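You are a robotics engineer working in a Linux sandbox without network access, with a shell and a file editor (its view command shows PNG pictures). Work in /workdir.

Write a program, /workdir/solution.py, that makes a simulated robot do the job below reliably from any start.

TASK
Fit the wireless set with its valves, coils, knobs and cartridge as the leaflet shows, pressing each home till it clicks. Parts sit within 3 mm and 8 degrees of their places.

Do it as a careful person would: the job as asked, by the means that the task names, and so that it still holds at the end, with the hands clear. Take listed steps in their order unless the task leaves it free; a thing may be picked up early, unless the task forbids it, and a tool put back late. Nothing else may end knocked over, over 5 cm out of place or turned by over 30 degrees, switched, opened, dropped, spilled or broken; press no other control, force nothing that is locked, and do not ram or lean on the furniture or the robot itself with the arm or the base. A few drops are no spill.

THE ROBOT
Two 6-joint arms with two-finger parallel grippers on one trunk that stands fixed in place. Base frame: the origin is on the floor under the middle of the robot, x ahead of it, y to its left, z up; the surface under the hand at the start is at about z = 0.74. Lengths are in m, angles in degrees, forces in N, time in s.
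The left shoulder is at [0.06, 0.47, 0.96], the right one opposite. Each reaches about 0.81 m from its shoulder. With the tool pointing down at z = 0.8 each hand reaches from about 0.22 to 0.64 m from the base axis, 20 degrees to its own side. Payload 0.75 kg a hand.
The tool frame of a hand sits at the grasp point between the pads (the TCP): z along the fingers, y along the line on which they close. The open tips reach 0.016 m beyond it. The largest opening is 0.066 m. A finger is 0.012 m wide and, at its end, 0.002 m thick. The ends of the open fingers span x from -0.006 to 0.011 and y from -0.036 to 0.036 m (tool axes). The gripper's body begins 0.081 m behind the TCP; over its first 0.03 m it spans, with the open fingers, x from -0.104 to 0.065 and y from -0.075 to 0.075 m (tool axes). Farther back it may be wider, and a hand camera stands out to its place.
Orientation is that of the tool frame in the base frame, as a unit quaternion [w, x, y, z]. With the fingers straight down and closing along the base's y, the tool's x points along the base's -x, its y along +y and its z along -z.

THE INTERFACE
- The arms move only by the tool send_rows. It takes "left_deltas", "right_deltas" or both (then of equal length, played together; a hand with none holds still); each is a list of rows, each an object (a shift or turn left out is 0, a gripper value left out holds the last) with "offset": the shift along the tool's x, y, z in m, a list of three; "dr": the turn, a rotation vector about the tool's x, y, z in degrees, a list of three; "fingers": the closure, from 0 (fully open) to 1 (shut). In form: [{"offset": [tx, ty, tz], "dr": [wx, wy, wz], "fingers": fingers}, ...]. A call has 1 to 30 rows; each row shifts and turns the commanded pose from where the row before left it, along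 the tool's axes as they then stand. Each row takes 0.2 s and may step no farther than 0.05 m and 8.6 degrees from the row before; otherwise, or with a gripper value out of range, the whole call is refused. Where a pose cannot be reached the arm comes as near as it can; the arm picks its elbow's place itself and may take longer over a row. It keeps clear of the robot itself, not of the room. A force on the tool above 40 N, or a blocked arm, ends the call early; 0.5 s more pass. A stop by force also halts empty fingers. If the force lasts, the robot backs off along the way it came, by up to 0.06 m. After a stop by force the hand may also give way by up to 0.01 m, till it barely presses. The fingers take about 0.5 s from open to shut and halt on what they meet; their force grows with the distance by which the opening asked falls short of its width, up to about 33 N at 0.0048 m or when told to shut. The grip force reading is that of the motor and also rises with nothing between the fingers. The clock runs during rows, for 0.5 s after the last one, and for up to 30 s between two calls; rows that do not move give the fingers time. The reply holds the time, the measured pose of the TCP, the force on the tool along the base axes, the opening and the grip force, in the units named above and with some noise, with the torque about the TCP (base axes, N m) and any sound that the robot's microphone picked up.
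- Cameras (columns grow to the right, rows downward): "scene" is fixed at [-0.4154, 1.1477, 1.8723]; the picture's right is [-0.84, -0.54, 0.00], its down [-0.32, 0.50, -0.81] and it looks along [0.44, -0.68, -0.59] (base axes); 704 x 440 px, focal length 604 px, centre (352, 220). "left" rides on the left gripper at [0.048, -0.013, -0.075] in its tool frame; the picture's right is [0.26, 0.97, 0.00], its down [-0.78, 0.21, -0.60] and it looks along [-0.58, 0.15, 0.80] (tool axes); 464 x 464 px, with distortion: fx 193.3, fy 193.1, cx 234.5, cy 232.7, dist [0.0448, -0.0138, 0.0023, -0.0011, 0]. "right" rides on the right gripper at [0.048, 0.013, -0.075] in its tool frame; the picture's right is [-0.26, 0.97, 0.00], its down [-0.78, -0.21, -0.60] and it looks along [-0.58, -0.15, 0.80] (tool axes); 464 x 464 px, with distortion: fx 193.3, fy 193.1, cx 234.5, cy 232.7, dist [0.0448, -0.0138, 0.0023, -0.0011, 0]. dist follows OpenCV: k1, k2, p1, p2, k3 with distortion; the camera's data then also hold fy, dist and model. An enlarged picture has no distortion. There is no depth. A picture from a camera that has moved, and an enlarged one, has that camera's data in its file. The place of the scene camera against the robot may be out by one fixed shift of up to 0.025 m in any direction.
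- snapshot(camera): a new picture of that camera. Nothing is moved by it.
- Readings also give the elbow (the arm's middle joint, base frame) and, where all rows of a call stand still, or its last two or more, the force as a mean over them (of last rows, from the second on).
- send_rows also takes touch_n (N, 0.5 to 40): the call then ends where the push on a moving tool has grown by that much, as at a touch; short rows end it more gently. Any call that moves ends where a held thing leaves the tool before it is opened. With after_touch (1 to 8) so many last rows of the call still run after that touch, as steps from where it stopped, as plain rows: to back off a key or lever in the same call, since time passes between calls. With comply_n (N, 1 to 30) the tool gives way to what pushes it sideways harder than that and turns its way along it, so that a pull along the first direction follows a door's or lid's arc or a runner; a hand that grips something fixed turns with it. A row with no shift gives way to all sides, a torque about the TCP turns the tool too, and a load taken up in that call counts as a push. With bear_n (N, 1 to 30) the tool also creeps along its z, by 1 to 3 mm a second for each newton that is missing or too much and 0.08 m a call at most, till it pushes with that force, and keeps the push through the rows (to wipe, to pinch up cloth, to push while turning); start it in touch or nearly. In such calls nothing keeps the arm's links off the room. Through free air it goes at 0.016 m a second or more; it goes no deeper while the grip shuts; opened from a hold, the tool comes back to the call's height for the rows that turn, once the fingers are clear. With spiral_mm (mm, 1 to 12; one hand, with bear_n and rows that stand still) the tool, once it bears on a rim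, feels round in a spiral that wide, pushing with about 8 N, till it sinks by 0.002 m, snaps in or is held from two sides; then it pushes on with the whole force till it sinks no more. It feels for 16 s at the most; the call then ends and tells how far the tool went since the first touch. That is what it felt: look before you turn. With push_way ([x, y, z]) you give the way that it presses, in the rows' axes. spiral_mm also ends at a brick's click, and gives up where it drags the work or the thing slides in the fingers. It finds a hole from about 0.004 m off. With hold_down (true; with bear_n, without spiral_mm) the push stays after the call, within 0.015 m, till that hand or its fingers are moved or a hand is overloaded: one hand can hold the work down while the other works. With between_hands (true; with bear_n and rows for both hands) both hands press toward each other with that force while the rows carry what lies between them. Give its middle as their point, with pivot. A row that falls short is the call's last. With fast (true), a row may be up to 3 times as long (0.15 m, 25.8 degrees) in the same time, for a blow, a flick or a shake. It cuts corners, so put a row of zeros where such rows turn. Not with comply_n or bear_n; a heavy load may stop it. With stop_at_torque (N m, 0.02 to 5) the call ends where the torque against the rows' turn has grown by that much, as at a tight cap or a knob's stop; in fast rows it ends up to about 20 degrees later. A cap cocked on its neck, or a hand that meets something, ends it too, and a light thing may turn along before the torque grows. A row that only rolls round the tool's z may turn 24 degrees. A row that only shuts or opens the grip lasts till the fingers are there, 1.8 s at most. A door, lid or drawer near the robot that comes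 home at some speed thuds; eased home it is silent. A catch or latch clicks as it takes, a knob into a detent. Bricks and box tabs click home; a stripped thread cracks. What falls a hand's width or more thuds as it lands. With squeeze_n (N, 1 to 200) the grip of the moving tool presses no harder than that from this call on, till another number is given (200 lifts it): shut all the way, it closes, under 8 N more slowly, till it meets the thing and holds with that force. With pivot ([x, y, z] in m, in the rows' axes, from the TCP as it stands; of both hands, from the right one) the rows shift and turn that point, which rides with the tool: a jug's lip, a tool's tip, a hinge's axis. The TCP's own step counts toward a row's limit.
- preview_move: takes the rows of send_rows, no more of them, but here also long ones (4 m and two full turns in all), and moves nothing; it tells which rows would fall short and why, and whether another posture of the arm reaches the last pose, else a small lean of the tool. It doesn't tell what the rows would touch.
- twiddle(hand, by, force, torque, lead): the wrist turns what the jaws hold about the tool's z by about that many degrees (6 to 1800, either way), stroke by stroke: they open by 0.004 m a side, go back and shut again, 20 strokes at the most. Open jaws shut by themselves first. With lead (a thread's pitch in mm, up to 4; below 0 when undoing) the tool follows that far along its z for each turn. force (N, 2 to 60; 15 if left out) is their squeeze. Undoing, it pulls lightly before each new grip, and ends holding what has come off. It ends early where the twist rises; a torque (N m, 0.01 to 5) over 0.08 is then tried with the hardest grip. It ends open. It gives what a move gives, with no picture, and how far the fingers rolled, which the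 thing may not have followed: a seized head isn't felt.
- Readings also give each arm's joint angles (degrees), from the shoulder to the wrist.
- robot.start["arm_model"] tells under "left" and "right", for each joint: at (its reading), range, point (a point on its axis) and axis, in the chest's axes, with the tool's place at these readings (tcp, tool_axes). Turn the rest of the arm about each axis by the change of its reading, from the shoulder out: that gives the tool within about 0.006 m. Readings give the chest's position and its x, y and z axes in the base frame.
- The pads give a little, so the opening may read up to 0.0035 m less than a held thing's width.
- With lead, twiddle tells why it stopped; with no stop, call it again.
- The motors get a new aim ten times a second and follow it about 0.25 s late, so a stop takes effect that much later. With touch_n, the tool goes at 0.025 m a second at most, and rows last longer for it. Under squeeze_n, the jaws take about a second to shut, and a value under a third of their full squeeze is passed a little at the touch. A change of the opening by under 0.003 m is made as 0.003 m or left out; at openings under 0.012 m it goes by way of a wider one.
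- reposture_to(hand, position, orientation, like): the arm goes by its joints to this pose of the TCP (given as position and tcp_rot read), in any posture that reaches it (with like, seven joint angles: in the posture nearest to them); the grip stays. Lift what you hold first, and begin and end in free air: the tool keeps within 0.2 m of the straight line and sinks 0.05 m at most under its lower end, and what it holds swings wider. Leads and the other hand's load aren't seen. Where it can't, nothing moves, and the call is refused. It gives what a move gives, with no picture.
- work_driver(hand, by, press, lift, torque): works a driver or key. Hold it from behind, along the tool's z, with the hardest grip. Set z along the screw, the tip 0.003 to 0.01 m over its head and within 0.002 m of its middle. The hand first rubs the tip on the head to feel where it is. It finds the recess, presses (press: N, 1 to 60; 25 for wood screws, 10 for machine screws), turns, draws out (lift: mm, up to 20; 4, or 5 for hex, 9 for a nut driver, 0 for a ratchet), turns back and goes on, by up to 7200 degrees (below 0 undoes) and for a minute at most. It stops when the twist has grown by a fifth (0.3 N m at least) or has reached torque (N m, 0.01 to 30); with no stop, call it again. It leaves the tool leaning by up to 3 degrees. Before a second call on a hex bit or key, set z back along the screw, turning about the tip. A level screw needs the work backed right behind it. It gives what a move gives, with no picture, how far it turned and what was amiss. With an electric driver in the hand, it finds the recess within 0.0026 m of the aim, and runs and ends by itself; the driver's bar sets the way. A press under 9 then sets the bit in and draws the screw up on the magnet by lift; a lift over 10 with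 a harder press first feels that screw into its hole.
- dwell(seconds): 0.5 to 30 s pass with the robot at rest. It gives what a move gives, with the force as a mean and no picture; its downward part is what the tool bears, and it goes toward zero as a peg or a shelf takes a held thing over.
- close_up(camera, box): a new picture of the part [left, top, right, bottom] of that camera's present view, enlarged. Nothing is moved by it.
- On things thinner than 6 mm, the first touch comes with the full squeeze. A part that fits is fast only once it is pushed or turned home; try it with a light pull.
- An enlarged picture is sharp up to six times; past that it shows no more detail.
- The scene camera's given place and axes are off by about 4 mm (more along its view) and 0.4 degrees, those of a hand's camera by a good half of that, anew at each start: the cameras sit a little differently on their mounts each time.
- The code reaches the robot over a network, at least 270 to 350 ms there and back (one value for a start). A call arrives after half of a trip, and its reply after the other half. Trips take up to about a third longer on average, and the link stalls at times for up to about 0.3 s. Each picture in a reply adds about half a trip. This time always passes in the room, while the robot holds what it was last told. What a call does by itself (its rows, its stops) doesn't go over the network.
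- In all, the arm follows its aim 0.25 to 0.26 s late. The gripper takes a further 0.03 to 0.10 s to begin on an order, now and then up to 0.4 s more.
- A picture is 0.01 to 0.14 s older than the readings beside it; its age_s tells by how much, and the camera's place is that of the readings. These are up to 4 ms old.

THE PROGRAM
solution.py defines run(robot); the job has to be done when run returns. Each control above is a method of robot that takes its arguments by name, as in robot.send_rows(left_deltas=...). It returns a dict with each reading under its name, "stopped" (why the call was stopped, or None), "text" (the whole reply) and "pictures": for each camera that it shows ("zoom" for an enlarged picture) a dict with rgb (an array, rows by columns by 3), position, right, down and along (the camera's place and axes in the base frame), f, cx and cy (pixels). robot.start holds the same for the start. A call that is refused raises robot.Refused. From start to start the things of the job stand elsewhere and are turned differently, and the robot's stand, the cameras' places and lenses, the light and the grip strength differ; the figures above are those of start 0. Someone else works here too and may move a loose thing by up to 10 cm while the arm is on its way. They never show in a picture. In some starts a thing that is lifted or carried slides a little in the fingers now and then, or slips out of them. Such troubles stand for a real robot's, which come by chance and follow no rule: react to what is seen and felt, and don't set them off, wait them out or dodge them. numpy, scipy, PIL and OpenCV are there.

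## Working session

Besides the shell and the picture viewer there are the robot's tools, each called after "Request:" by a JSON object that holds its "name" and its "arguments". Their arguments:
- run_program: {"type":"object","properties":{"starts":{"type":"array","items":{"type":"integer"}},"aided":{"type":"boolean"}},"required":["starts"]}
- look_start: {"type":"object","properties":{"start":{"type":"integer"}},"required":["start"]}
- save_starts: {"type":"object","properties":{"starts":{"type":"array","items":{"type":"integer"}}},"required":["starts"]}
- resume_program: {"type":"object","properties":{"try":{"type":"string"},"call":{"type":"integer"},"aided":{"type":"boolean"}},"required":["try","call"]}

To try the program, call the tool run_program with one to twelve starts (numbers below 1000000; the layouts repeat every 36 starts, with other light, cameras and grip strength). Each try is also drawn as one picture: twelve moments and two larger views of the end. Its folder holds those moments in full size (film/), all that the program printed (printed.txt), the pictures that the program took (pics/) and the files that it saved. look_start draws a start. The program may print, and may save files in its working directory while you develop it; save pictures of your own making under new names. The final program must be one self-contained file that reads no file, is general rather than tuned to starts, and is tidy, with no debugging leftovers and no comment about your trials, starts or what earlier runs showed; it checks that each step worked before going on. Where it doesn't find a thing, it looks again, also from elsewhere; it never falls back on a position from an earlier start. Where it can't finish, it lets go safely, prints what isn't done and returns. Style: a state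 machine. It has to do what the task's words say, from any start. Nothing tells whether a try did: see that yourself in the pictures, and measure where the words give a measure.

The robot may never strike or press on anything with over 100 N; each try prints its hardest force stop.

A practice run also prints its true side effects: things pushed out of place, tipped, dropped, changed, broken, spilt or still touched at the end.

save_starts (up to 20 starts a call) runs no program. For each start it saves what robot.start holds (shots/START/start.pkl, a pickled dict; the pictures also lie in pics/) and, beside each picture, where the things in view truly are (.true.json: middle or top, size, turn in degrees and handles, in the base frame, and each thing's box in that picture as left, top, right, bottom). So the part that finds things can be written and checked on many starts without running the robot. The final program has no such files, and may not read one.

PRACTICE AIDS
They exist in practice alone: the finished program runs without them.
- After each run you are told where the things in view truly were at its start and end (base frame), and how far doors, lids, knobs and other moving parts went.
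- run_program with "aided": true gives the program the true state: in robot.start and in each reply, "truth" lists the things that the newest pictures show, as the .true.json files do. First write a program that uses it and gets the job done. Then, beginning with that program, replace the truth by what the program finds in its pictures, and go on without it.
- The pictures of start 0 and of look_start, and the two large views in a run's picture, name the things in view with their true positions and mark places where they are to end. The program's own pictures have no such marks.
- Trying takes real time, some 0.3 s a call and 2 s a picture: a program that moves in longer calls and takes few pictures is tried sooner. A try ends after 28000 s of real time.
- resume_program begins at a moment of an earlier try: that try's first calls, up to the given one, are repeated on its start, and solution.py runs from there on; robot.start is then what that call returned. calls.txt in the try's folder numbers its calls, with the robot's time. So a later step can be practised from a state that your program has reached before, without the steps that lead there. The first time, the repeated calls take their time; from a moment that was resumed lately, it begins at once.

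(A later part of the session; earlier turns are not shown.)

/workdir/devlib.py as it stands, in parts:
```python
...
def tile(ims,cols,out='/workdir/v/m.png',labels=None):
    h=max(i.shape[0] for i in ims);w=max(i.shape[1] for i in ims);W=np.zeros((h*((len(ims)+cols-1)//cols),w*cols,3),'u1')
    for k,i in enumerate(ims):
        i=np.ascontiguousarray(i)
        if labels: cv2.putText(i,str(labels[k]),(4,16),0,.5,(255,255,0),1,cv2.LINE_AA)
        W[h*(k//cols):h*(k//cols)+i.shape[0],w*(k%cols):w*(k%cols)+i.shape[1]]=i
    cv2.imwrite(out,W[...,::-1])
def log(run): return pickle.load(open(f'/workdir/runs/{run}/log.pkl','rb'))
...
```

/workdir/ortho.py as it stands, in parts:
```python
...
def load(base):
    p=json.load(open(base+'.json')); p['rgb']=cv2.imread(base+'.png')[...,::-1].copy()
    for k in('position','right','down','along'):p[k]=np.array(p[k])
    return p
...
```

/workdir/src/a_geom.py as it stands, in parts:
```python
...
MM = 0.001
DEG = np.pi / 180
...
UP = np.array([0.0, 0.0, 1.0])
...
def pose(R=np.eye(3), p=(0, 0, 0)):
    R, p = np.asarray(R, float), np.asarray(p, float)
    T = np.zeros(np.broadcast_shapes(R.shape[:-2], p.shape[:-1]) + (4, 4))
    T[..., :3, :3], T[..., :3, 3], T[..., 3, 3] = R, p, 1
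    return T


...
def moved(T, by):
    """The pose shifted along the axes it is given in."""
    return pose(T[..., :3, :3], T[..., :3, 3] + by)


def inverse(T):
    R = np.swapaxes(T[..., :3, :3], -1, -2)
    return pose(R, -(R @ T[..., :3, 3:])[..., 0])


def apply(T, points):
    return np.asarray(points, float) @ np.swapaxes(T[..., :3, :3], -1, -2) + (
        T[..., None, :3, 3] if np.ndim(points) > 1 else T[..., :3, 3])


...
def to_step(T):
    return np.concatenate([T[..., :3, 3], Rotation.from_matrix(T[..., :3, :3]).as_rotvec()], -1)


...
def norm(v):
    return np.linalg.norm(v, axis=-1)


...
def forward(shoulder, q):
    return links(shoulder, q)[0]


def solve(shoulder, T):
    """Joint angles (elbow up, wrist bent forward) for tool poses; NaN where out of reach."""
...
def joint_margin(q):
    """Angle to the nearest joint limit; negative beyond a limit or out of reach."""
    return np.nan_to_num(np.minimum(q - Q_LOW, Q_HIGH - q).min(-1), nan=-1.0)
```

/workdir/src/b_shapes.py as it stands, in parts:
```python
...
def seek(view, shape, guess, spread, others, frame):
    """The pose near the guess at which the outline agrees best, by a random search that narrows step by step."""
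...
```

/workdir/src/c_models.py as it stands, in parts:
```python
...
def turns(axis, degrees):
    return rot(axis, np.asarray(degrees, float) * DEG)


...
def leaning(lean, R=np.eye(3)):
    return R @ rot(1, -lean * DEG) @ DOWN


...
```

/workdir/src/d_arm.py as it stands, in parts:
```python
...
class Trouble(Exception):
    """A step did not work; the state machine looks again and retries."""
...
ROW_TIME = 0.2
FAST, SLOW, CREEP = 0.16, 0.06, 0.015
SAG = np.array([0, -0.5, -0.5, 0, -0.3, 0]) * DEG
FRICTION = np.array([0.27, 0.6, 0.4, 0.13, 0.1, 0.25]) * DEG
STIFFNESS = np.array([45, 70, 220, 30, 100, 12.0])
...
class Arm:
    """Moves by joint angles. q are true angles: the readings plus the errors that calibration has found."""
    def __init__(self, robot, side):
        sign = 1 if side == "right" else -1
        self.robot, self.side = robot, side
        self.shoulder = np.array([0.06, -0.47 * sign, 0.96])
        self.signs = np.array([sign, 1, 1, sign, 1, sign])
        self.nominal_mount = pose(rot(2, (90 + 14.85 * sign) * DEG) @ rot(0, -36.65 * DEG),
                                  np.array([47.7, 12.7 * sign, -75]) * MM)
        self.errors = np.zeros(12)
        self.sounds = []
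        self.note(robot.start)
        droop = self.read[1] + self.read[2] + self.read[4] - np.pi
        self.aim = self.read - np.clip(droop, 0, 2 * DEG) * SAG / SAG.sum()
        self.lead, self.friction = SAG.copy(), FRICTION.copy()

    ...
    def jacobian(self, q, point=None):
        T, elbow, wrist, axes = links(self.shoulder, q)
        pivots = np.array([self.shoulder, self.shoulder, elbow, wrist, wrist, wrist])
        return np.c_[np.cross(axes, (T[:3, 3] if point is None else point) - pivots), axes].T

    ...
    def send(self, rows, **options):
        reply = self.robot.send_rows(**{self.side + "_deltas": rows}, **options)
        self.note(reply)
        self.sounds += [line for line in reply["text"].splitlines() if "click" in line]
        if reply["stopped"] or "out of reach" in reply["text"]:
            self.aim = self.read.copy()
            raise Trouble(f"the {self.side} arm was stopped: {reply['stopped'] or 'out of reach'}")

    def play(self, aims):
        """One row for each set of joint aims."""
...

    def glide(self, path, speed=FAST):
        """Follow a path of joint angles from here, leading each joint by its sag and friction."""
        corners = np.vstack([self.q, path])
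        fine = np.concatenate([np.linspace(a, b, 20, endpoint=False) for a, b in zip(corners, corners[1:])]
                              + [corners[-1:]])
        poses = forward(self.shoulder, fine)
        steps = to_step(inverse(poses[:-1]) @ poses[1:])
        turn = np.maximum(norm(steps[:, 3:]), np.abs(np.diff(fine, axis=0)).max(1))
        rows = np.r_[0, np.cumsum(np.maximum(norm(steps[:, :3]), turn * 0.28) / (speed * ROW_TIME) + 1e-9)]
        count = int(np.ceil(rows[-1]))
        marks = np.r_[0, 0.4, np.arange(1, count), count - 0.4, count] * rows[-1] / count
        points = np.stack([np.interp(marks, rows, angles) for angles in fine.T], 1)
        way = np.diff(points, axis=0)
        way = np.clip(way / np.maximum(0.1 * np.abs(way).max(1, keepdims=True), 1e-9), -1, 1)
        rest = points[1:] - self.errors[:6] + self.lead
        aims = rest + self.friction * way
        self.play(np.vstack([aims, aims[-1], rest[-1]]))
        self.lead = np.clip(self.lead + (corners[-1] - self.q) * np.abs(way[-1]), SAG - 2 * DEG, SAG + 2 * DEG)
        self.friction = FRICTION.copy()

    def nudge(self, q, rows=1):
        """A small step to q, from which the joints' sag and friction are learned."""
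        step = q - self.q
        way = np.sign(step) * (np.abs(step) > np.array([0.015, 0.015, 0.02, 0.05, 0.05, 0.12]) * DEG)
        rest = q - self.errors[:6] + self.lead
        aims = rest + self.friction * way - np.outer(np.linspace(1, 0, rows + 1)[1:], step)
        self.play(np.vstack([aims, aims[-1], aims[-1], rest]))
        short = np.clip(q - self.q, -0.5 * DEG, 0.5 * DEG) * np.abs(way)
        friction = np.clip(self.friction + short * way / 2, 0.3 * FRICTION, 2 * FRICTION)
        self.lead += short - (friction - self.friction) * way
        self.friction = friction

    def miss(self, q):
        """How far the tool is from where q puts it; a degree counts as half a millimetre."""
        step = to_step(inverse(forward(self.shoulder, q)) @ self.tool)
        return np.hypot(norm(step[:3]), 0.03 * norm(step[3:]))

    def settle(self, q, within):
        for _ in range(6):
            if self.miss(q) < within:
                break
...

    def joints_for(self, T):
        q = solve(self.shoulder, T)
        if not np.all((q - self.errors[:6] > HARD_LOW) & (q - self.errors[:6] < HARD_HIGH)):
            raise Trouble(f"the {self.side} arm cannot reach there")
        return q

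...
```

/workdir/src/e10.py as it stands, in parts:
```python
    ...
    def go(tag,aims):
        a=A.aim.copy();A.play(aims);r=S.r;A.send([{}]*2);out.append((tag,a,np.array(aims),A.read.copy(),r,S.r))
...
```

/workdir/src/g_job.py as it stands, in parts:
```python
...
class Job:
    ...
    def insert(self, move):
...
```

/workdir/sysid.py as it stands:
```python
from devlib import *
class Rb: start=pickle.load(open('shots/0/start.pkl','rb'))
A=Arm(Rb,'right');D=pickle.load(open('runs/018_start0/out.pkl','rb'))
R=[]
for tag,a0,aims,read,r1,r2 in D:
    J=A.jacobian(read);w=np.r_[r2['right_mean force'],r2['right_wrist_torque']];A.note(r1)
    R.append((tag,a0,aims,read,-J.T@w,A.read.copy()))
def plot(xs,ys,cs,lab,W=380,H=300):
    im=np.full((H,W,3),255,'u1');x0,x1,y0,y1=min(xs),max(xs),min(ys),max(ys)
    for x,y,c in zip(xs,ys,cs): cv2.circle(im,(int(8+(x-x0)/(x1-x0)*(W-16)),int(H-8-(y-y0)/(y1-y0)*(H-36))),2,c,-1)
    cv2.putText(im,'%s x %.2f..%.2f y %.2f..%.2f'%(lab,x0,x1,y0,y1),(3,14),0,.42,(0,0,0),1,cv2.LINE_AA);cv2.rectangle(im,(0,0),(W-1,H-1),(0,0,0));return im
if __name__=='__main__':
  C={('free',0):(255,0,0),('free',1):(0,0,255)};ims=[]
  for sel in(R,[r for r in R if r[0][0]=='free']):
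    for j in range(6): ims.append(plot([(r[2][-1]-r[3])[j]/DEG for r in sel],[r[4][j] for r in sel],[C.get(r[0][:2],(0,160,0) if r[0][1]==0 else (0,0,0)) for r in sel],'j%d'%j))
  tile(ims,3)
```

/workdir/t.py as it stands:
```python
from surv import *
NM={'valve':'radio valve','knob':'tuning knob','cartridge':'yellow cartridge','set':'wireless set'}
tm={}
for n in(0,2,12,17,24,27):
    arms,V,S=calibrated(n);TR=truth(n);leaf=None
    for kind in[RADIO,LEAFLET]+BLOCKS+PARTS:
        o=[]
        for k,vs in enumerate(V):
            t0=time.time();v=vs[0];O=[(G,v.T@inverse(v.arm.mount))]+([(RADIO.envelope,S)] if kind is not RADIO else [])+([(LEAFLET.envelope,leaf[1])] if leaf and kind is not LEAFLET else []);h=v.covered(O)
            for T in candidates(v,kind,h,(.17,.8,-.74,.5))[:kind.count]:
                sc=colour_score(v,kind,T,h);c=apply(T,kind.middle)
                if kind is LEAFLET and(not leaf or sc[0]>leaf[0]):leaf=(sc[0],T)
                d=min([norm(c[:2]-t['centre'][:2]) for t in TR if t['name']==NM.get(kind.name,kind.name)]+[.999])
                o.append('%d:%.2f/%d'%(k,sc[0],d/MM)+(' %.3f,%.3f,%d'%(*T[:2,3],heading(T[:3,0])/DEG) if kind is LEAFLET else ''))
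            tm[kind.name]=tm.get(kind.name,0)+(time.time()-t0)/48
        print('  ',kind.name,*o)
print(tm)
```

View /workdir/v/m.png

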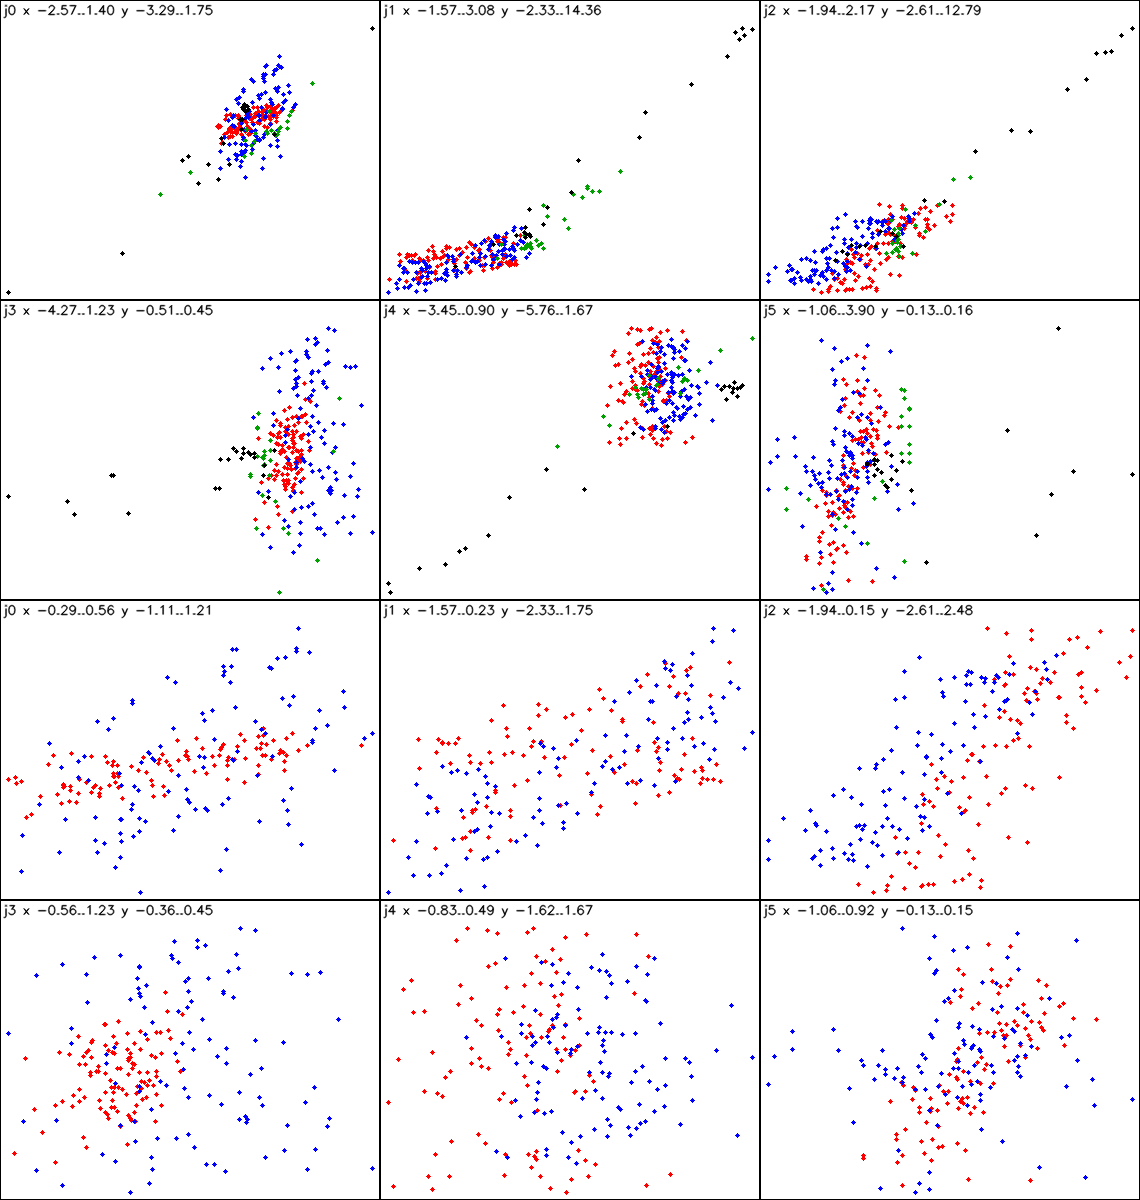

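```bash
cd /workdir && cat > /tmp/y.py <<'EOF'
import sys; sys.path.insert(0,'/workdir')
from sysid import *
np.set_printoptions(precision=2,suppress=True,linewidth=190)
F=[r for r in R if r[0]==('free',0)]
for i in range(1,46):
    r=F[i];d=(r[2][-1]-r[1])/DEG;tw=to_step(inverse(forward(A.shoulder,r[1]))@forward(A.shoulder,r[2][-1]))
    print(len(r[2]),'step',d,'|%4.1fmm %4.2f|'%(norm(tw[:3])/MM,norm(tw[3:])/DEG),'moved',(r[3]-F[i-1][3])/DEG,'e',((r[2][-1]-r[3])/DEG))
EOF
python3 /tmp/y.py | sed 's/  */ /g'
```

```text
1 step [-0.25 -0.1 0.1 -0.93 -0.05 -0.5 ] | 4.9mm 1.11| moved [-0.02 0.05 -0.06 -0.41 0.01 -0.4 ] e [-0.02 -0.4 -0.82 -0.53 -0.22 -0.03]
1 step [-0.29 -0.19 0.04 0.69 1.14 0.02] | 4.2mm 1.32| moved [-0.02 -0.03 -0. -0.01 1.11 0. ] e [-0.29 -0.56 -0.77 0.17 -0.19 -0.01]
1 step [ 0.45 -1.8 2.2 0. -0.67 0.49] | 9.3mm 0.32| moved [-0.02 -1.38 1.86 0.19 -0.54 0.4 ] e [ 0.19 -0.98 -0.43 -0.02 -0.32 0.08]
1 step [-0.07 0.09 -0.08 0.09 0.03 0.05] | 0.5mm 0.18| moved [ 0.03 -0.04 0.05 0.01 -0.09 0. ] e [ 0.09 -0.85 -0.56 0.06 -0.2 0.13]
3 step [-0.17 0.35 -0.03 0.92 -0.79 0.9 ] | 3.9mm 1.73| moved [-0.01 -0.03 -0.01 0.9 -0.29 0.6 ] e [-0.07 -0.47 -0.58 0.09 -0.7 0.43]
1 step [ 0.05 2.08 -2.2 -0.2 1.16 -0.4 ] | 8.1mm 1.18| moved [ 0.01 1.63 -1.62 0.01 0.57 0. ] e [-0.03 -0.02 -1.16 -0.11 -0.1 0.03]
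1 step [-1.43 -0.08 1.04 -2.2 0.82 0.91] |20.5mm 3.14| moved [-1.51 0.03 0.07 -2.1 1.11 0.5 ] e [ 0.05 -0.13 -0.19 -0.21 -0.39 0.44]
1 step [ 0.13 -0.1 -0.06 0.01 -0.24 0.2 ] | 2.0mm 0.42| moved [-0.03 0.03 0.02 -0.01 0. 0.3 ] e [ 0.21 -0.26 -0.27 -0.19 -0.63 0.33]
1 step [ 0.5 -0.56 0.56 0.14 -0.15 0.13] | 4.9mm 0.41| moved [ 0.44 -0.03 0.54 -0.08 -0.56 0.3 ] e [ 0.27 -0.79 -0.25 0.03 -0.22 0.17]
3 step [ 1.24 -0.24 1.01 -1.32 -1.43 0.6 ] | 6.3mm 1.79| moved [ 1.28 -0.03 0.62 -1.21 -0.91 0.6 ] e [ 0.23 -1. 0.14 -0.08 -0.74 0.16]
1 step [ 0.01 2.2 -0.31 -0.75 -0.81 -2.2 ] |15.3mm 3.01| moved [ 0.09 1.08 0.29 -0.81 -1.4 -1.5 ] e [ 0.15 0.12 -0.46 -0.02 -0.15 -0.54]
1 step [ 0.11 0.03 -0.15 0.14 0.06 0.12] | 1.5mm 0.18| moved [ 0.15 0.12 0.02 0.02 0. -0.1 ] e [ 0.11 0.03 -0.64 0.09 -0.1 -0.32]
1 step [-0.18 -0.13 0.05 0.47 -0.09 -0.57] | 0.7mm 0.45| moved [ 0.02 0.14 -0.03 0.47 0.41 -0.5 ] e [-0.09 -0.24 -0.56 0.1 -0.6 -0.39]
1 step [-0.73 -0.16 0.08 0.71 -0.69 0.95] | 3.9mm 2.20| moved [-0.55 0.01 0.03 0.72 -0.79 0.3 ] e [-0.27 -0.41 -0.51 0.09 -0.5 0.26]
3 step [ 0.02 -0.61 -1.17 1.06 1.45 -0.63] |10.7mm 0.92| moved [-0.18 0.05 -0.72 1.11 1.37 -0.2 ] e [-0.07 -1.07 -0.96 0.05 -0.41 -0.17]
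1 step [ 0.08 -0.08 0.09 0.16 0.15 0.17] | 1.5mm 0.28| moved [ 0.04 -0.02 -0.07 0.01 0.06 0. ] e [-0.03 -1.14 -0.8 0.19 -0.32 0.01]
1 step [ 0.22 0.11 -0.03 -0.45 -0.01 -0.34] | 0.7mm 0.85| moved [-0.03 -0.06 -0.04 -0.01 0.17 -0.2 ] e [ 0.23 -0.97 -0.78 -0.25 -0.49 -0.13]
1 step [ 0.54 0.61 -1.26 0.36 0.49 0.49] | 7.3mm 0.46| moved [ 0.39 -0.01 -0.91 0.2 0.3 0. ] e [ 0.38 -0.35 -1.13 -0.08 -0.29 0.36]
1 step [ 1.23 1.38 1.71 -2.2 2.2 0.73] |26.0mm 5.70| moved [ 1.37 1.23 0.72 -2.21 2.1 1. ] e [ 0.24 -0.2 -0.14 -0.07 -0.2 0.09]
3 step [-0.05 -0.13 -0.01 0.29 -0.24 -0.5 ] | 1.5mm 0.55| moved [ 0.02 -0.01 0.12 0.31 -0.18 -0.5 ] e [ 0.17 -0.32 -0.27 -0.09 -0.25 0.09]
1 step [-0.1 -0.28 0.36 0.33 -0.71 0.03] | 0.9mm 0.74| moved [-0.02 0.06 0.45 0.29 -0.76 0. ] e [ 0.08 -0.66 -0.37 -0.04 -0.2 0.12]
1 step [-0.24 -0.71 -0.94 -1.6 0.11 -0.49] |13.9mm 2.29| moved [-0.04 -0.03 -0.31 -1.32 0.11 -0.2 ] e [-0.12 -1.34 -0.99 -0.33 -0.2 -0.17]
1 step [-0.98 -0.74 2.2 1.15 -0.22 -2.2 ] |13.2mm 1.91| moved [-0.87 -0.66 1.24 0.72 0.01 -2.3 ] e [-0.23 -1.43 -0.03 0.11 -0.43 -0.07]
1 step [-0.05 0.06 -0.07 0.14 -0.19 0.06] | 1.0mm 0.28| moved [-0.07 -0.03 0.04 0.21 -0.23 0. ] e [-0.21 -1.34 -0.14 0.04 -0.4 -0.01]
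3 step [ 0.3 -0.73 -0.49 0.41 -0.81 0.73] |10.8mm 2.21| moved [-0.06 -0.51 -0.03 0.18 -0.55 0.5 ] e [ 0.15 -1.55 -0.6 0.27 -0.67 0.21]
1 step [-0.2 -0.24 -0.3 0.29 1.32 0.73] | 4.2mm 1.38| moved [ 0.05 -0.45 -0.06 0.62 0.98 0.5 ] e [-0.1 -1.34 -0.84 -0.05 -0.33 0.44]
1 step [-2.2 1.28 -1.08 1.17 -1.24 -2.2 ] |16.2mm 1.26| moved [-2.26 0.16 -1. 1.12 -1.43 -1.5 ] e [-0.04 -0.22 -0.92 0. -0.14 -0.26]
1 step [ 0.06 -0.01 -0.07 -0.04 -0.25 0.23] | 1.4mm 0.37| moved [ 0.01 0.11 -0.27 0.01 0.01 0. ] e [ 0. -0.34 -0.72 -0.05 -0.41 -0.02]
1 step [ 0.4 -0.23 -0.02 -0.38 -0.2 0.85] | 3.0mm 0.63| moved [ 0.04 0.02 -0.06 -0.12 -0.18 0.1 ] e [ 0.36 -0.59 -0.67 -0.31 -0.42 0.73]
3 step [ 0.36 -0.48 0.99 0.71 -1.04 0.43] | 5.5mm 0.97| moved [ 0.37 -0.01 0.21 0.19 -0.69 1. ] e [ 0.35 -1.06 0.12 0.22 -0.77 0.16]
1 step [ 2.2 -0.22 -2.2 -1.38 2.05 -0.88] |18.9mm 3.67| moved [ 2.42 -0.07 -1.35 -1.09 1.9 -0.4 ] e [ 0.13 -1.21 -0.74 -0.07 -0.62 -0.33]
1 step [ 0.06 0.07 0.03 0.03 -0.19 -0.01] | 1.0mm 0.13| moved [ 0.06 0.02 -0.26 -0.07 0.02 -0.1 ] e [ 0.13 -1.16 -0.45 0.03 -0.83 -0.24]
1 step [-0.53 -0.7 1.44 0.31 -0.78 -0.13] | 5.9mm 0.51| moved [-0.16 -0.56 0.84 0.17 -1.06 -0.1 ] e [-0.24 -1.31 0.15 0.17 -0.54 -0.27]
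1 step [ 0.5 -0.04 0.23 0.06 1.79 0.87] | 8.4mm 1.98| moved [-0.01 -0.23 0.54 0.2 1.54 0.5 ] e [ 0.27 -1.12 -0.16 0.03 -0.29 0.1 ]
3 step [-1.16 3.3 -1. -3.3 -0.01 0.47] |27.3mm 3.84| moved [-0.76 2.2 -0.29 -3.18 0.31 0.2 ] e [-0.14 -0.01 -0.87 -0.08 -0.6 0.38]
1 step [ 0.2 -0.02 -0.07 0.19 -0.1 0.25] | 2.4mm 0.32| moved [-0.01 0.11 -0.23 0.29 -0.02 0.1 ] e [ 0.07 -0.14 -0.72 -0.19 -0.68 0.53]
1 step [-0.09 -0.55 -0.05 0.58 0.12 -0.17] | 4.4mm 0.71| moved [ 0.01 0.04 -0.08 0.21 -0.1 0.1 ] e [-0.03 -0.73 -0.69 0.19 -0.46 0.26]
1 step [-0.07 -1.38 -0.34 2.2 0.53 -0.54] |13.2mm 2.33| moved [-0.02 -0.91 -0.06 2.29 0.23 -0.1 ] e [-0.08 -1.2 -0.97 0.1 -0.17 -0.18]
1 step [-0.68 2.2 -2.2 0.78 -0.22 -0.4 ] |12.6mm 0.88| moved [-0.67 0.99 -1.91 0.81 -0.2 -0.5 ] e [-0.09 0.01 -1.26 0.07 -0.18 -0.08]
3 step [ 0.03 -0.27 -0.14 0.12 -0.38 -0.11] | 3.8mm 0.79| moved [-0.02 0.1 -0.45 0.29 -0.24 -0.1 ] e [-0.04 -0.36 -0.95 -0.11 -0.32 -0.08]
1 step [-0.03 -0.19 0.12 -0.43 0.06 0.52] | 2.0mm 0.55| moved [-0.01 0.02 -0.07 -0.1 0.21 0.1 ] e [-0.06 -0.57 -0.76 -0.43 -0.47 0.34]
1 step [ 0.11 0.06 -0.83 0.54 0.31 0.2 ] | 5.5mm 0.77| moved [-0.01 0.01 -0.8 0.19 0.49 0.3 ] e [ 0.07 -0.52 -0.79 -0.08 -0.66 0.24]
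1 step [-2.2 -0.47 1.06 -0.04 -2.18 0.48] |17.7mm 2.98| moved [-1.98 -0. 0.96 -0.29 -2.73 0.5 ] e [-0.16 -0.99 -0.69 0.17 -0.11 0.22]
1 step [ 0.16 -0.12 0.08 0.24 -0.16 0.18] | 2.1mm 0.34| moved [ 0.04 -0.03 0.04 0.22 0.04 0.2 ] e [-0.03 -1.07 -0.64 0.19 -0.31 0.2 ]
3 step [ 0.32 -0.9 1.07 0.19 -0.05 -0.09] | 6.0mm 0.42| moved [-0.01 -0.71 0.81 0.5 0.11 0. ] e [ 0.3 -1.26 -0.38 -0.12 -0.46 0.11]
```

```bash
cd /workdir && cat > /tmp/y.py <<'EOF'
import sys; sys.path.insert(0,'/workdir')
from sysid import *
np.set_printoptions(precision=3,suppress=True,linewidth=190)
rng=np.random.default_rng(0)
FS=[[r for r in R if r[0]==('free',k)] for k in(0,1)]
for F in FS:
    for i,r in enumerate(F): F[i]=r+(A.jacobian(r[2][-1]),)
def sim(P,sub,mode):
    # P: (n,10) log lam, log w, log tp, log tr, bands(6)
    lam,w,tp,tr=np.exp(P[:,:4].T);band=P[:,4:]*DEG;n=len(P);tot=0;W=np.c_[np.ones((n,3)),np.outer(w,np.ones(3))]
    for F in FS:
        s=np.tile(F[0][1],(n,1));q=s.copy();E=[]
        for r in F:
            J=r[6][None]*W[:,:,None];G=np.swapaxes(J,1,2)@np.linalg.inv(J@np.swapaxes(J,1,2)+lam[:,None,None]**2*np.eye(6))@J
            a=r[1]
            for b in list(r[2])+[r[2][-1]]*(mode&2):
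                for t in np.arange(1,sub+1)/sub:
                    tg=a+(b-a)*t
                    for it in range(8):
                        e=(tg-s)@r[6].T;go=(norm(e[:,:3])>tp)|(norm(e[:,3:])>tr)|(it==0 and bool(mode&1))
                        if not go.any():break
                        s=s+go[:,None]*(G@(tg-s)[...,None])[...,0]
                    q=np.clip(q,s-band,s+band)
                a=b
            E.append(r[3]-q)
        E=np.array(E[3:]);E=E-np.median(E,0);tot=tot+np.abs(E).mean(0)/DEG/2
    return tot
print('exact',sim(np.array([[-9,0,-12,-12,.22,.65,.4,.1,.1,.25]]),1,0))
for sub in(1,2,4):
  for mode in(0,1):
    P=np.c_[rng.uniform(-5,-1.5,300),rng.uniform(-2.5,0,300),rng.uniform(-9,-5.5,300),rng.uniform(-6,-3.7,300),np.tile([.22,.65,.4,.1,.1,.25],(300,1))]
    for it in range(7):
        c=sim(P,sub,mode);o=np.argsort(c.sum(1));best=P[o[0]],c[o[0]];el=P[o[:25]]
        P=np.r_[el[:5],el[rng.integers(25,size=145)]+rng.normal(size=(145,10))*np.r_[[.3]*4,[.03]*6]*.75**it];P[:,4:]=np.abs(P[:,4:])
    print(sub,mode,np.exp(best[0][:4])*[1,1,1000,1/DEG],best[0][4:],best[1])
EOF
time python3 /tmp/y.py
```

```text
exact [[0.078 0.101 0.169 0.181 0.154 0.187]]
1 0 [0.014 0.29  0.97  0.263] [0.19  0.563 0.364 0.12  0.064 0.203] [0.073 0.09  0.165 0.178 0.153 0.183]
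1 1 [0.069 0.452 0.176 0.536] [0.195 0.575 0.335 0.121 0.075 0.202] [0.074 0.089 0.165 0.178 0.153 0.185]
2 0 [0.021 0.185 0.399 0.25 ] [0.191 0.578 0.352 0.097 0.06  0.182] [0.074 0.091 0.165 0.175 0.153 0.184]
2 1 [0.017 0.183 5.03  0.138] [0.197 0.567 0.369 0.116 0.072 0.201] [0.074 0.09  0.166 0.177 0.153 0.184]
4 0 [0.032 0.237 0.212 0.571] [0.182 0.579 0.371 0.092 0.066 0.192] [0.075 0.091 0.165 0.175 0.153 0.184]
4 1 [0.021 0.141 0.259 0.5  ] [0.188 0.581 0.357 0.112 0.07  0.202] [0.074 0.091 0.166 0.177 0.153 0.184]
real	0m6.748s
user	0m6.702s
sys	0m0.064s
```

```bash
cd /workdir && cat > /tmp/y.py <<'EOF'
import sys; sys.path.insert(0,'/workdir')
from sysid import *
np.set_printoptions(precision=2,suppress=True,linewidth=190)
band=np.array([.2,.57,.36,.11,.07,.2])*DEG;ims=[]
for k in(0,1):
    F=[r for r in R if r[0]==('free',k)];q=F[0][1].copy();E=[];S=[];Q=[]
    for r in F:
        for b in r[2]: q=np.clip(q,b-band,b+band)
        E.append((r[3]-q)/DEG);S.append((r[2][-1]-(r[2][-2] if len(r[2])>1 else r[1]))/DEG);Q.append(r[2][-1]/DEG)
    E=np.array(E[3:]);S=np.array(S[3:]);Q=np.array(Q[3:]);print('mean',E.mean(0),'sd',E.std(0));E-=E.mean(0)
    print(np.corrcoef(E.T));print('auto',[round(np.corrcoef(E[1:,j],E[:-1,j])[0,1],2) for j in range(6)])
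    U=S/np.linalg.norm(S,axis=1,keepdims=True)
    for nm,X in(('step',S),('dir',U),('pos',Q-Q.mean(0))):
        B=np.linalg.lstsq(X,E,rcond=None)[0];print(nm,'resid sd',(E-X@B).std(0))
    sz=np.abs(S).max(1)
    for lo,hi in((0,.3),(.3,1),(1,9)): print(lo,hi,E[(sz>lo)&(sz<=hi)].std(0))
    # periodicity in the commanded pose
    T=forward(A.shoulder,Q*DEG);Ro=Rotation.from_matrix(T[:,:3,:3]);qu=Ro.as_quat();qu*=np.sign(qu[:,1:2])
    V={'q%d'%j:Q[:,j] for j in range(6)};V.update({'quat%d'%j:qu[:,j]*2/DEG for j in range(4)});V.update({'eul%d'%j:Ro.as_euler('xyz',True)[:,j] for j in range(3)});V.update({'p%d'%j:T[:,j,3]*100 for j in range(3)})
    V.update({'R%d%d'%(i,j):T[:,i,j]/DEG for i in range(3) for j in range(3)})
    per=np.exp(np.linspace(np.log(.15),np.log(2),3000));o=[]
    for nm,x in V.items():
        c=np.abs(np.exp(2j*np.pi*x[None]/per[:,None])@(E/E.std(0)))/len(x);i=np.unravel_index(c.argmax(),c.shape);o.append((round(c.max(),2),nm,round(per[i[0]],3),i[1]))
    print(sorted(o)[::-1][:6])
EOF
python3 /tmp/y.py | sed 's/np.float64//g;s/np.int64//g'
```

```text
mean [-0.08  0.66  0.65  0.03  0.36 -0.05] sd [0.08 0.11 0.2  0.12 0.2  0.16]
[[ 1.   -0.02 -0.24 -0.38  0.1   0.32]
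 [-0.02  1.   -0.47  0.03  0.25 -0.09]
 [-0.24 -0.47  1.    0.07 -0.58 -0.07]
 [-0.38  0.03  0.07  1.   -0.06 -0.44]
 [ 0.1   0.25 -0.58 -0.06  1.    0.  ]
 [ 0.32 -0.09 -0.07 -0.44  0.    1.  ]]
auto [(0.46), (0.73), (0.61), (0.05), (0.18), (0.2)]
step resid sd [0.08 0.1  0.19 0.12 0.2  0.15]
dir resid sd [0.08 0.1  0.19 0.11 0.2  0.14]
pos resid sd [0.07 0.1  0.18 0.12 0.2  0.15]
0 0.3 [0.08 0.12 0.21 0.14 0.18 0.14]
0.3 1 [0.07 0.11 0.18 0.12 0.21 0.18]
1 9 [0.08 0.1  0.2  0.11 0.2  0.15]
[((0.32), 'R12', (0.162), (2)), ((0.3), 'q0', (0.394), (0)), ((0.28), 'quat3', (0.251), (5)), ((0.28), 'eul2', (1.805), (0)), ((0.27), 'quat1', (0.36), (4)), ((0.27), 'q3', (0.409), (0))]
mean [-0.16  0.61  1.06 -0.32  0.07  0.02] sd [0.12 0.13 0.21 0.33 0.18 0.33]
[[ 1.   -0.27  0.1  -0.01 -0.41  0.16]
 [-0.27  1.   -0.58 -0.29  0.41  0.21]
 [ 0.1  -0.58  1.    0.55 -0.53 -0.49]
 [-0.01 -0.29  0.55  1.   -0.38 -0.84]
 [-0.41  0.41 -0.53 -0.38  1.    0.22]
 [ 0.16  0.21 -0.49 -0.84  0.22  1.  ]]
auto [(0.59), (0.67), (0.55), (0.14), (0.37), (0.13)]
step resid sd [0.11 0.12 0.2  0.31 0.17 0.31]
dir resid sd [0.11 0.12 0.21 0.33 0.17 0.32]
pos resid sd [0.11 0.1  0.18 0.32 0.16 0.32]
0 0.3 [0.11 0.14 0.2  0.35 0.18 0.34]
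0.3 1 [0.1  0.13 0.21 0.3  0.16 0.3 ]
1 9 [0.13 0.11 0.22 0.34 0.19 0.34]
[((0.32), 'q3', (1.932), (0)), ((0.3), 'quat1', (1.683), (3)), ((0.29), 'p2', (1.215), (0)), ((0.28), 'R21', (0.494), (5)), ((0.28), 'R00', (1.557), (1)), ((0.27), 'quat3', (0.221), (0))]
```

```bash
cd /workdir && cat > src/e11.py <<'EOF'
import pickle
def run(robot):
    A=Arm(robot,'right');out={}
    q=A.joints_for(pose(leaning(20),(.48,-.47,.95)));A.glide([q])
    for name,s in(('ry',[0,0,0,0,.05,0]),('x',[.25,0,0,0,0,0]),('z',[0,0,.25,0,0,0]),('rx',[0,0,0,.05,0,0]),('y',[0,.25,0,0,0,0])):
        L=[]
        for sg in [1]*30+[-1]*30:
            A.send([{'offset':(np.array(s[:3])*MM*sg).tolist(),'dr':(np.array(s[3:])*sg).tolist()},{},{}]);L.append(np.r_[A.read/DEG,A.force])
        out[name]=np.array(L)
    pickle.dump(out,open('out.pkl','wb'))
EOF
cat src/a_geom.py src/b_shapes.py src/c_models.py src/d_arm.py src/e11.py > solution.py
```

```text
(no output)
```

Request:
{"name": "run_program", "arguments": {"starts": [0]}}

```text
start 0: the program ran to its end; ended at 441 s after 301 calls; force stops 0; side effects: none; picture: runs/019_start0/film.png
truly, at the start (base frame, m): wireless set middle [0.414, -0.041, 0.782], turned -94.0 degrees; radio valve middle [0.676, -0.481, 0.758], turned -41.0 degrees; radio valve middle [0.403, -0.458, 0.758], turned -50.0 degrees; radio valve middle [0.462, -0.536, 0.758], turned -84.0 degrees; red coil middle [0.325, 0.384, 0.749], turned 5.0 degrees; green coil middle [0.579, 0.129, 0.749], turned -155.0 degrees; tuning knob middle [0.373, 0.22, 0.751], turned 179.0 degrees; tuning knob middle [0.242, 0.245, 0.751], turned -23.0 degrees; yellow cartridge middle [0.34, -0.265, 0.746], turned -13.0 degrees; coil block middle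 [0.495, 0.264, 0.752], turned -90.0 degrees; cartridge rest middle [0.38, -0.346, 0.746], turned -90.0 degrees
truly, at the end (base frame, m): wireless set middle [0.414, -0.041, 0.782], turned -94.0 degrees; radio valve middle [0.676, -0.481, 0.758], turned -41.0 degrees; radio valve middle [0.403, -0.458, 0.758], turned -50.0 degrees; radio valve middle [0.462, -0.536, 0.758], turned -84.0 degrees; red coil middle [0.325, 0.384, 0.749], turned 5.0 degrees; green coil middle [0.579, 0.129, 0.749], turned -155.0 degrees; tuning knob middle [0.373, 0.22, 0.751], turned 179.0 degrees; tuning knob middle [0.242, 0.245, 0.751], turned -23.0 degrees; valve block middle [0.594, -0.378, 0.752], turned -94.0 degrees; cartridge rest middle [0.38, -0.346, 0.746], turned -90.0 degrees; coil block middle [0.495, 0.264, 0.752], turned -90.0 degrees
```

```bash
cd /workdir && cat > /tmp/y.py <<'EOF'
import sys; sys.path.insert(0,'/workdir')
from sysid import *
O=pickle.load(open('runs/019_start0/out.pkl','rb'));ims=[]
for n,L in O.items():
    for j in ((1,2,4,6,8) if n in('ry','x','z') else (0,3,5,4,7)): ims.append(plot(list(range(60)),L[:,j],[(255,0,0)]*30+[(0,0,255)]*30,n+' '+['q0','q1','q2','q3','q4','q5','Fx','Fy','Fz'][j],330,200))
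tile(ims,5)
EOF
python3 /tmp/y.py
```

```text
(no output)
```

View /workdir/v/m.png

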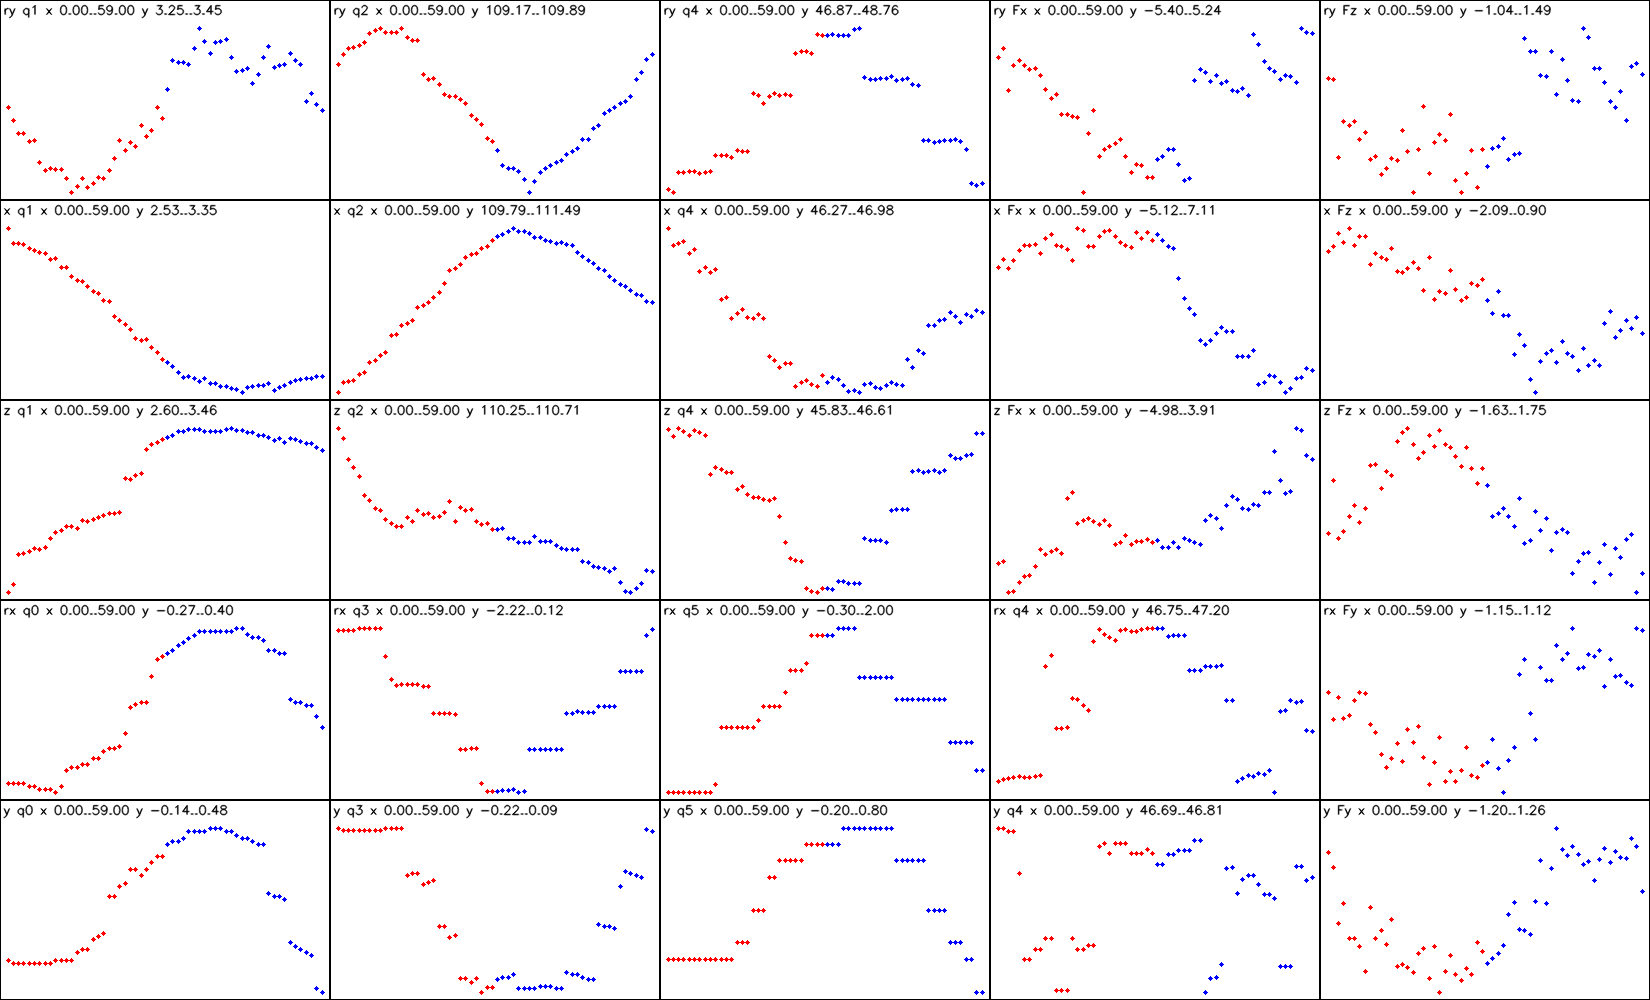

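```bash
cd /workdir
python3 - <<'EOF'
s=open('src/d_arm.py').read()
a=s.index("    def glide(");b=s.index("    def joints_for")
s=s[:a]+'''    def glide(self, path, speed=FAST):
        """Follow a path of joint angles from here, leading each joint by its sag and friction."""
        corners = np.vstack([self.q, path])
        fine = np.concatenate([np.linspace(a, b, 20, endpoint=False) for a, b in zip(corners, corners[1:])]
                              + [corners[-1:]])
        poses = forward(self.shoulder, fine)
        steps = to_step(inverse(poses[:-1]) @ poses[1:])
        turn = np.maximum(norm(steps[:, 3:]), np.abs(np.diff(fine, axis=0)).max(1))
        rows = np.r_[0, np.cumsum(np.maximum(norm(steps[:, :3]), turn * 0.28) / (speed * ROW_TIME) + 1e-9)]
        count = int(np.ceil(rows[-1]))
        marks = np.r_[0, 0.4, np.arange(1, count), count - 0.4, count] * rows[-1] / count
        points = np.stack([np.interp(marks, rows, angles) for angles in fine.T], 1)
        way = np.diff(points, axis=0)
        way = np.clip(way / np.maximum(0.1 * np.abs(way).max(1, keepdims=True), 1e-9), -1, 1)
        aims = points[1:] - self.errors[:6] + self.lead + FRICTION * way
        self.play(np.vstack([aims, aims[-1]]))
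        self.learn(way[-1] * (np.abs(way[-1]) == 1) * (np.abs(corners[-1] - corners[-2]) > 2 * FRICTION))

    def learn(self, way):
        """Update the sag: a joint that has just turned this way trails its aim by its friction."""
        trail = self.aim - self.read
        lead = np.where(way != 0, trail - way * FRICTION, np.clip(self.lead, trail - FRICTION, trail + FRICTION))
        self.lead = np.clip(lead, SAG - 1.5 * DEG, SAG + 1.5 * DEG)

    def steer(self, point, goal, free=True):
        """Shift a point of the hand (tool frame) to the goal.

        The commanded turn stays as it is, since the motors follow pure shifts best; friction is allowed for.
        """
        start, here = self.read.copy(), apply(self.tool, point)
        J, spread = self.jacobian(self.q, here)[:3], np.linalg.inv(self.jacobian(self.aim))[:, :3]
        by = np.zeros(3)
        for _ in range(150):
            pull = self.aim + spread @ by - self.lead - start
            turn = pull - np.clip(pull, -FRICTION, FRICTION)
            by += 0.5 * (goal - here - J @ turn)
        rows = int(np.ceil(norm(goal - here) / (SLOW * ROW_TIME)))
        aims = solve(self.shoulder, moved(forward(self.shoulder, self.aim), np.outer(np.arange(1, rows + 1) / rows, by)))
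        if not np.isfinite(aims).all() or norm(by) > norm(goal - here) + 0.03:
            raise Trouble(f"the {self.side} arm cannot reach there")
        self.play(np.vstack([aims, aims[-1]]))
        if free:
            self.learn(np.sign(turn) * ((self.read - start) * np.sign(turn) > 0.06 * DEG))
        return apply(self.tool, point) - goal

'''+s[b:]
s=s.replace("self.lead, self.friction = SAG.copy(), FRICTION.copy()","self.lead = SAG.copy()")
s=s.replace("SAG = np.array([0, -0.5, -0.5, 0, -0.3, 0]) * DEG","SAG = np.array([0, -0.6, -0.7, 0, -0.3, 0]) * DEG").replace("[0.27, 0.6, 0.4, 0.13, 0.1, 0.25]","[0.22, 0.58, 0.37, 0.11, 0.08, 0.2]")
open('src/d_arm.py','w').write(s)
EOF
cat > src/e12.py <<'EOF'
import pickle
def run(robot):
    np.set_printoptions(precision=1,suppress=True,linewidth=190)
    rng=np.random.default_rng(0);out=[];arms=[Arm(robot,s) for s in('right','left')];park=np.radians([0,-20,95,0,100,0]);arms[1].glide([park])
    try:
      for A,sg in zip(arms,(1,-1)):
        for i in range(16):
            while 1:
                tilt=rng.choice([0,20,50,60]);T=pose(leaning(tilt,turns(2,sg*rng.uniform(-10,100))),(rng.uniform(.3,.6),sg*rng.uniform(-.25,.05),.93));q=solve(A.shoulder,T)
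                if joint_margin(q)>12*DEG and abs(q[3])<100*DEG:break
            pt=T[:3,:3].T@(-UP)*(.06 if tilt>30 else .01);goal=apply(T,pt);A.glide([A.joints_for(moved(T,.035*UP))]);E=[apply(A.tool,pt)-goal-.035*UP]
            J=np.linalg.inv(A.jacobian(q))[:3,:3];side=np.zeros(3)
            if i%2:
                c=[np.array([np.cos(a),np.sin(a),0])*.35 for a in np.arange(0,6.28,.2)];side=max(c,key=lambda s:np.min(np.abs(J@(UP+s))*[1,1,.7]))
            for h in(12,7,4,1.5,-1.5,-5): E.append(A.steer(pt,goal+h*MM*(UP+side)))
            out.append((i%2,q,np.array(E)))
        A.glide([park])
    except Exception as e: print(repr(e))
    for m in(0,1):
        E=np.array([o[2] for o in out if o[0]==m])/MM;L=norm(E[...,:2]);print(m,'lat median',np.median(L,0),'max',L.max(0),'z rms',np.sqrt((E[...,2]**2).mean(0)))
    pickle.dump(out,open('out.pkl','wb'))
EOF
cat src/a_geom.py src/b_shapes.py src/c_models.py src/d_arm.py src/e12.py > solution.py
```

```text
(no output)
```

Request:
{"name": "run_program", "arguments": {"starts": [0,8]}}

```text
start 0: the program ran to its end; ended at 424 s after 232 calls; force stops 0; side effects: none; picture: runs/020_start0/film.png
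truly, at the start (base frame, m): wireless set middle [0.414, -0.041, 0.782], turned -94.0 degrees; radio valve middle [0.676, -0.481, 0.758], turned -41.0 degrees; radio valve middle [0.403, -0.458, 0.758], turned -50.0 degrees; radio valve middle [0.462, -0.536, 0.758], turned -84.0 degrees; red coil middle [0.325, 0.384, 0.749], turned 5.0 degrees; green coil middle [0.579, 0.129, 0.749], turned -155.0 degrees; tuning knob middle [0.373, 0.22, 0.751], turned 179.0 degrees; tuning knob middle [0.242, 0.245, 0.751], turned -23.0 degrees; yellow cartridge middle [0.34, -0.265, 0.746], turned -13.0 degrees; coil block middle [0.495, 0.264, 0.752], turned -90.0 degrees; cartridge rest middle [0.38, -0.346, 0.746], turned -90.0 degrees
truly, at the end (base frame, m): wireless set middle [0.414, -0.041, 0.782], turned -94.0 degrees; radio valve middle [0.676, -0.481, 0.758], turned -41.0 degrees; radio valve middle [0.403, -0.458, 0.758], turned -50.0 degrees; radio valve middle [0.462, -0.536, 0.758], turned -84.0 degrees; red coil middle [0.325, 0.384, 0.749], turned 5.0 degrees; green coil middle [0.579, 0.129, 0.749], turned -155.0 degrees; tuning knob middle [0.373, 0.22, 0.751], turned 179.0 degrees; tuning knob middle [0.242, 0.245, 0.751], turned -23.0 degrees; yellow cartridge middle [0.34, -0.265, 0.746], turned -13.0 degrees; cartridge rest middle [0.38, -0.346, 0.746], turned -90.0 degrees
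0 lat median [1.9 1.1 1.1 0.7 0.7 0.8 1. ] max [6.5 2.6 2.3 1.6 2.2 2.1 1.8] z rms [4.3 1.2 0.7 0.9 0.7 0.8 1. ]
1 lat median [2.3 1.1 1.  0.7 0.5 0.6 0.6] max [4.9 2.5 3.2 2.  1.2 1.2 0.7] z rms [3.5 3.7 2.2 0.9 1.  1.4 0.7]

start 8: the program ran to its end; ended at 435 s after 232 calls; force stops 0; side effects: none; picture: runs/020_start8/film.png
truly, at the start (base frame, m): wireless set middle [0.44, -0.046, 0.782], turned -90.0 degrees; radio valve middle [0.412, -0.513, 0.758], turned -128.0 degrees; radio valve middle [0.282, -0.211, 0.758], turned 41.0 degrees; radio valve middle [0.385, -0.437, 0.758], turned 102.0 degrees; red coil middle [0.365, 0.394, 0.749], turned 173.0 degrees; green coil middle [0.597, 0.008, 0.749], turned 15.0 degrees; tuning knob middle [0.388, 0.212, 0.751], turned 81.0 degrees; tuning knob middle [0.393, 0.304, 0.751], turned -5.0 degrees; yellow cartridge middle [0.586, -0.298, 0.746], turned -178.0 degrees; coil block middle [0.495, 0.264, 0.752], turned -90.0 degrees; cartridge rest middle [0.38, -0.346, 0.746], turned -90.0 degrees; valve block middle [0.485, -0.373, 0.752], turned -93.0 degrees
truly, at the end (base frame, m): wireless set middle [0.44, -0.046, 0.782], turned -90.0 degrees; radio valve middle [0.412, -0.513, 0.758], turned -128.0 degrees; radio valve middle [0.282, -0.211, 0.758], turned 41.0 degrees; radio valve middle [0.385, -0.437, 0.758], turned 102.0 degrees; red coil middle [0.365, 0.394, 0.749], turned 173.0 degrees; green coil middle [0.597, 0.008, 0.749], turned 15.0 degrees; tuning knob middle [0.388, 0.212, 0.751], turned 81.0 degrees; tuning knob middle [0.393, 0.304, 0.751], turned -5.0 degrees; yellow cartridge middle [0.586, -0.298, 0.746], turned -178.0 degrees; cartridge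 rest middle [0.38, -0.346, 0.746], turned -90.0 degrees; valve block middle [0.485, -0.373, 0.752], turned -93.0 degrees
0 lat median [3.  1.9 1.  1.  0.9 0.6 0.9] max [4.2 3.8 2.5 2.1 2.4 1.5 2.3] z rms [4.8 2.  0.7 0.7 0.8 0.5 1. ]
1 lat median [2.3 1.7 1.4 0.9 1.1 0.5 0.6] max [7.8 3.6 3.1 2.2 1.9 1.7 2.4] z rms [4.8 2.9 1.  1.3 1.3 1.3 0.9]
```

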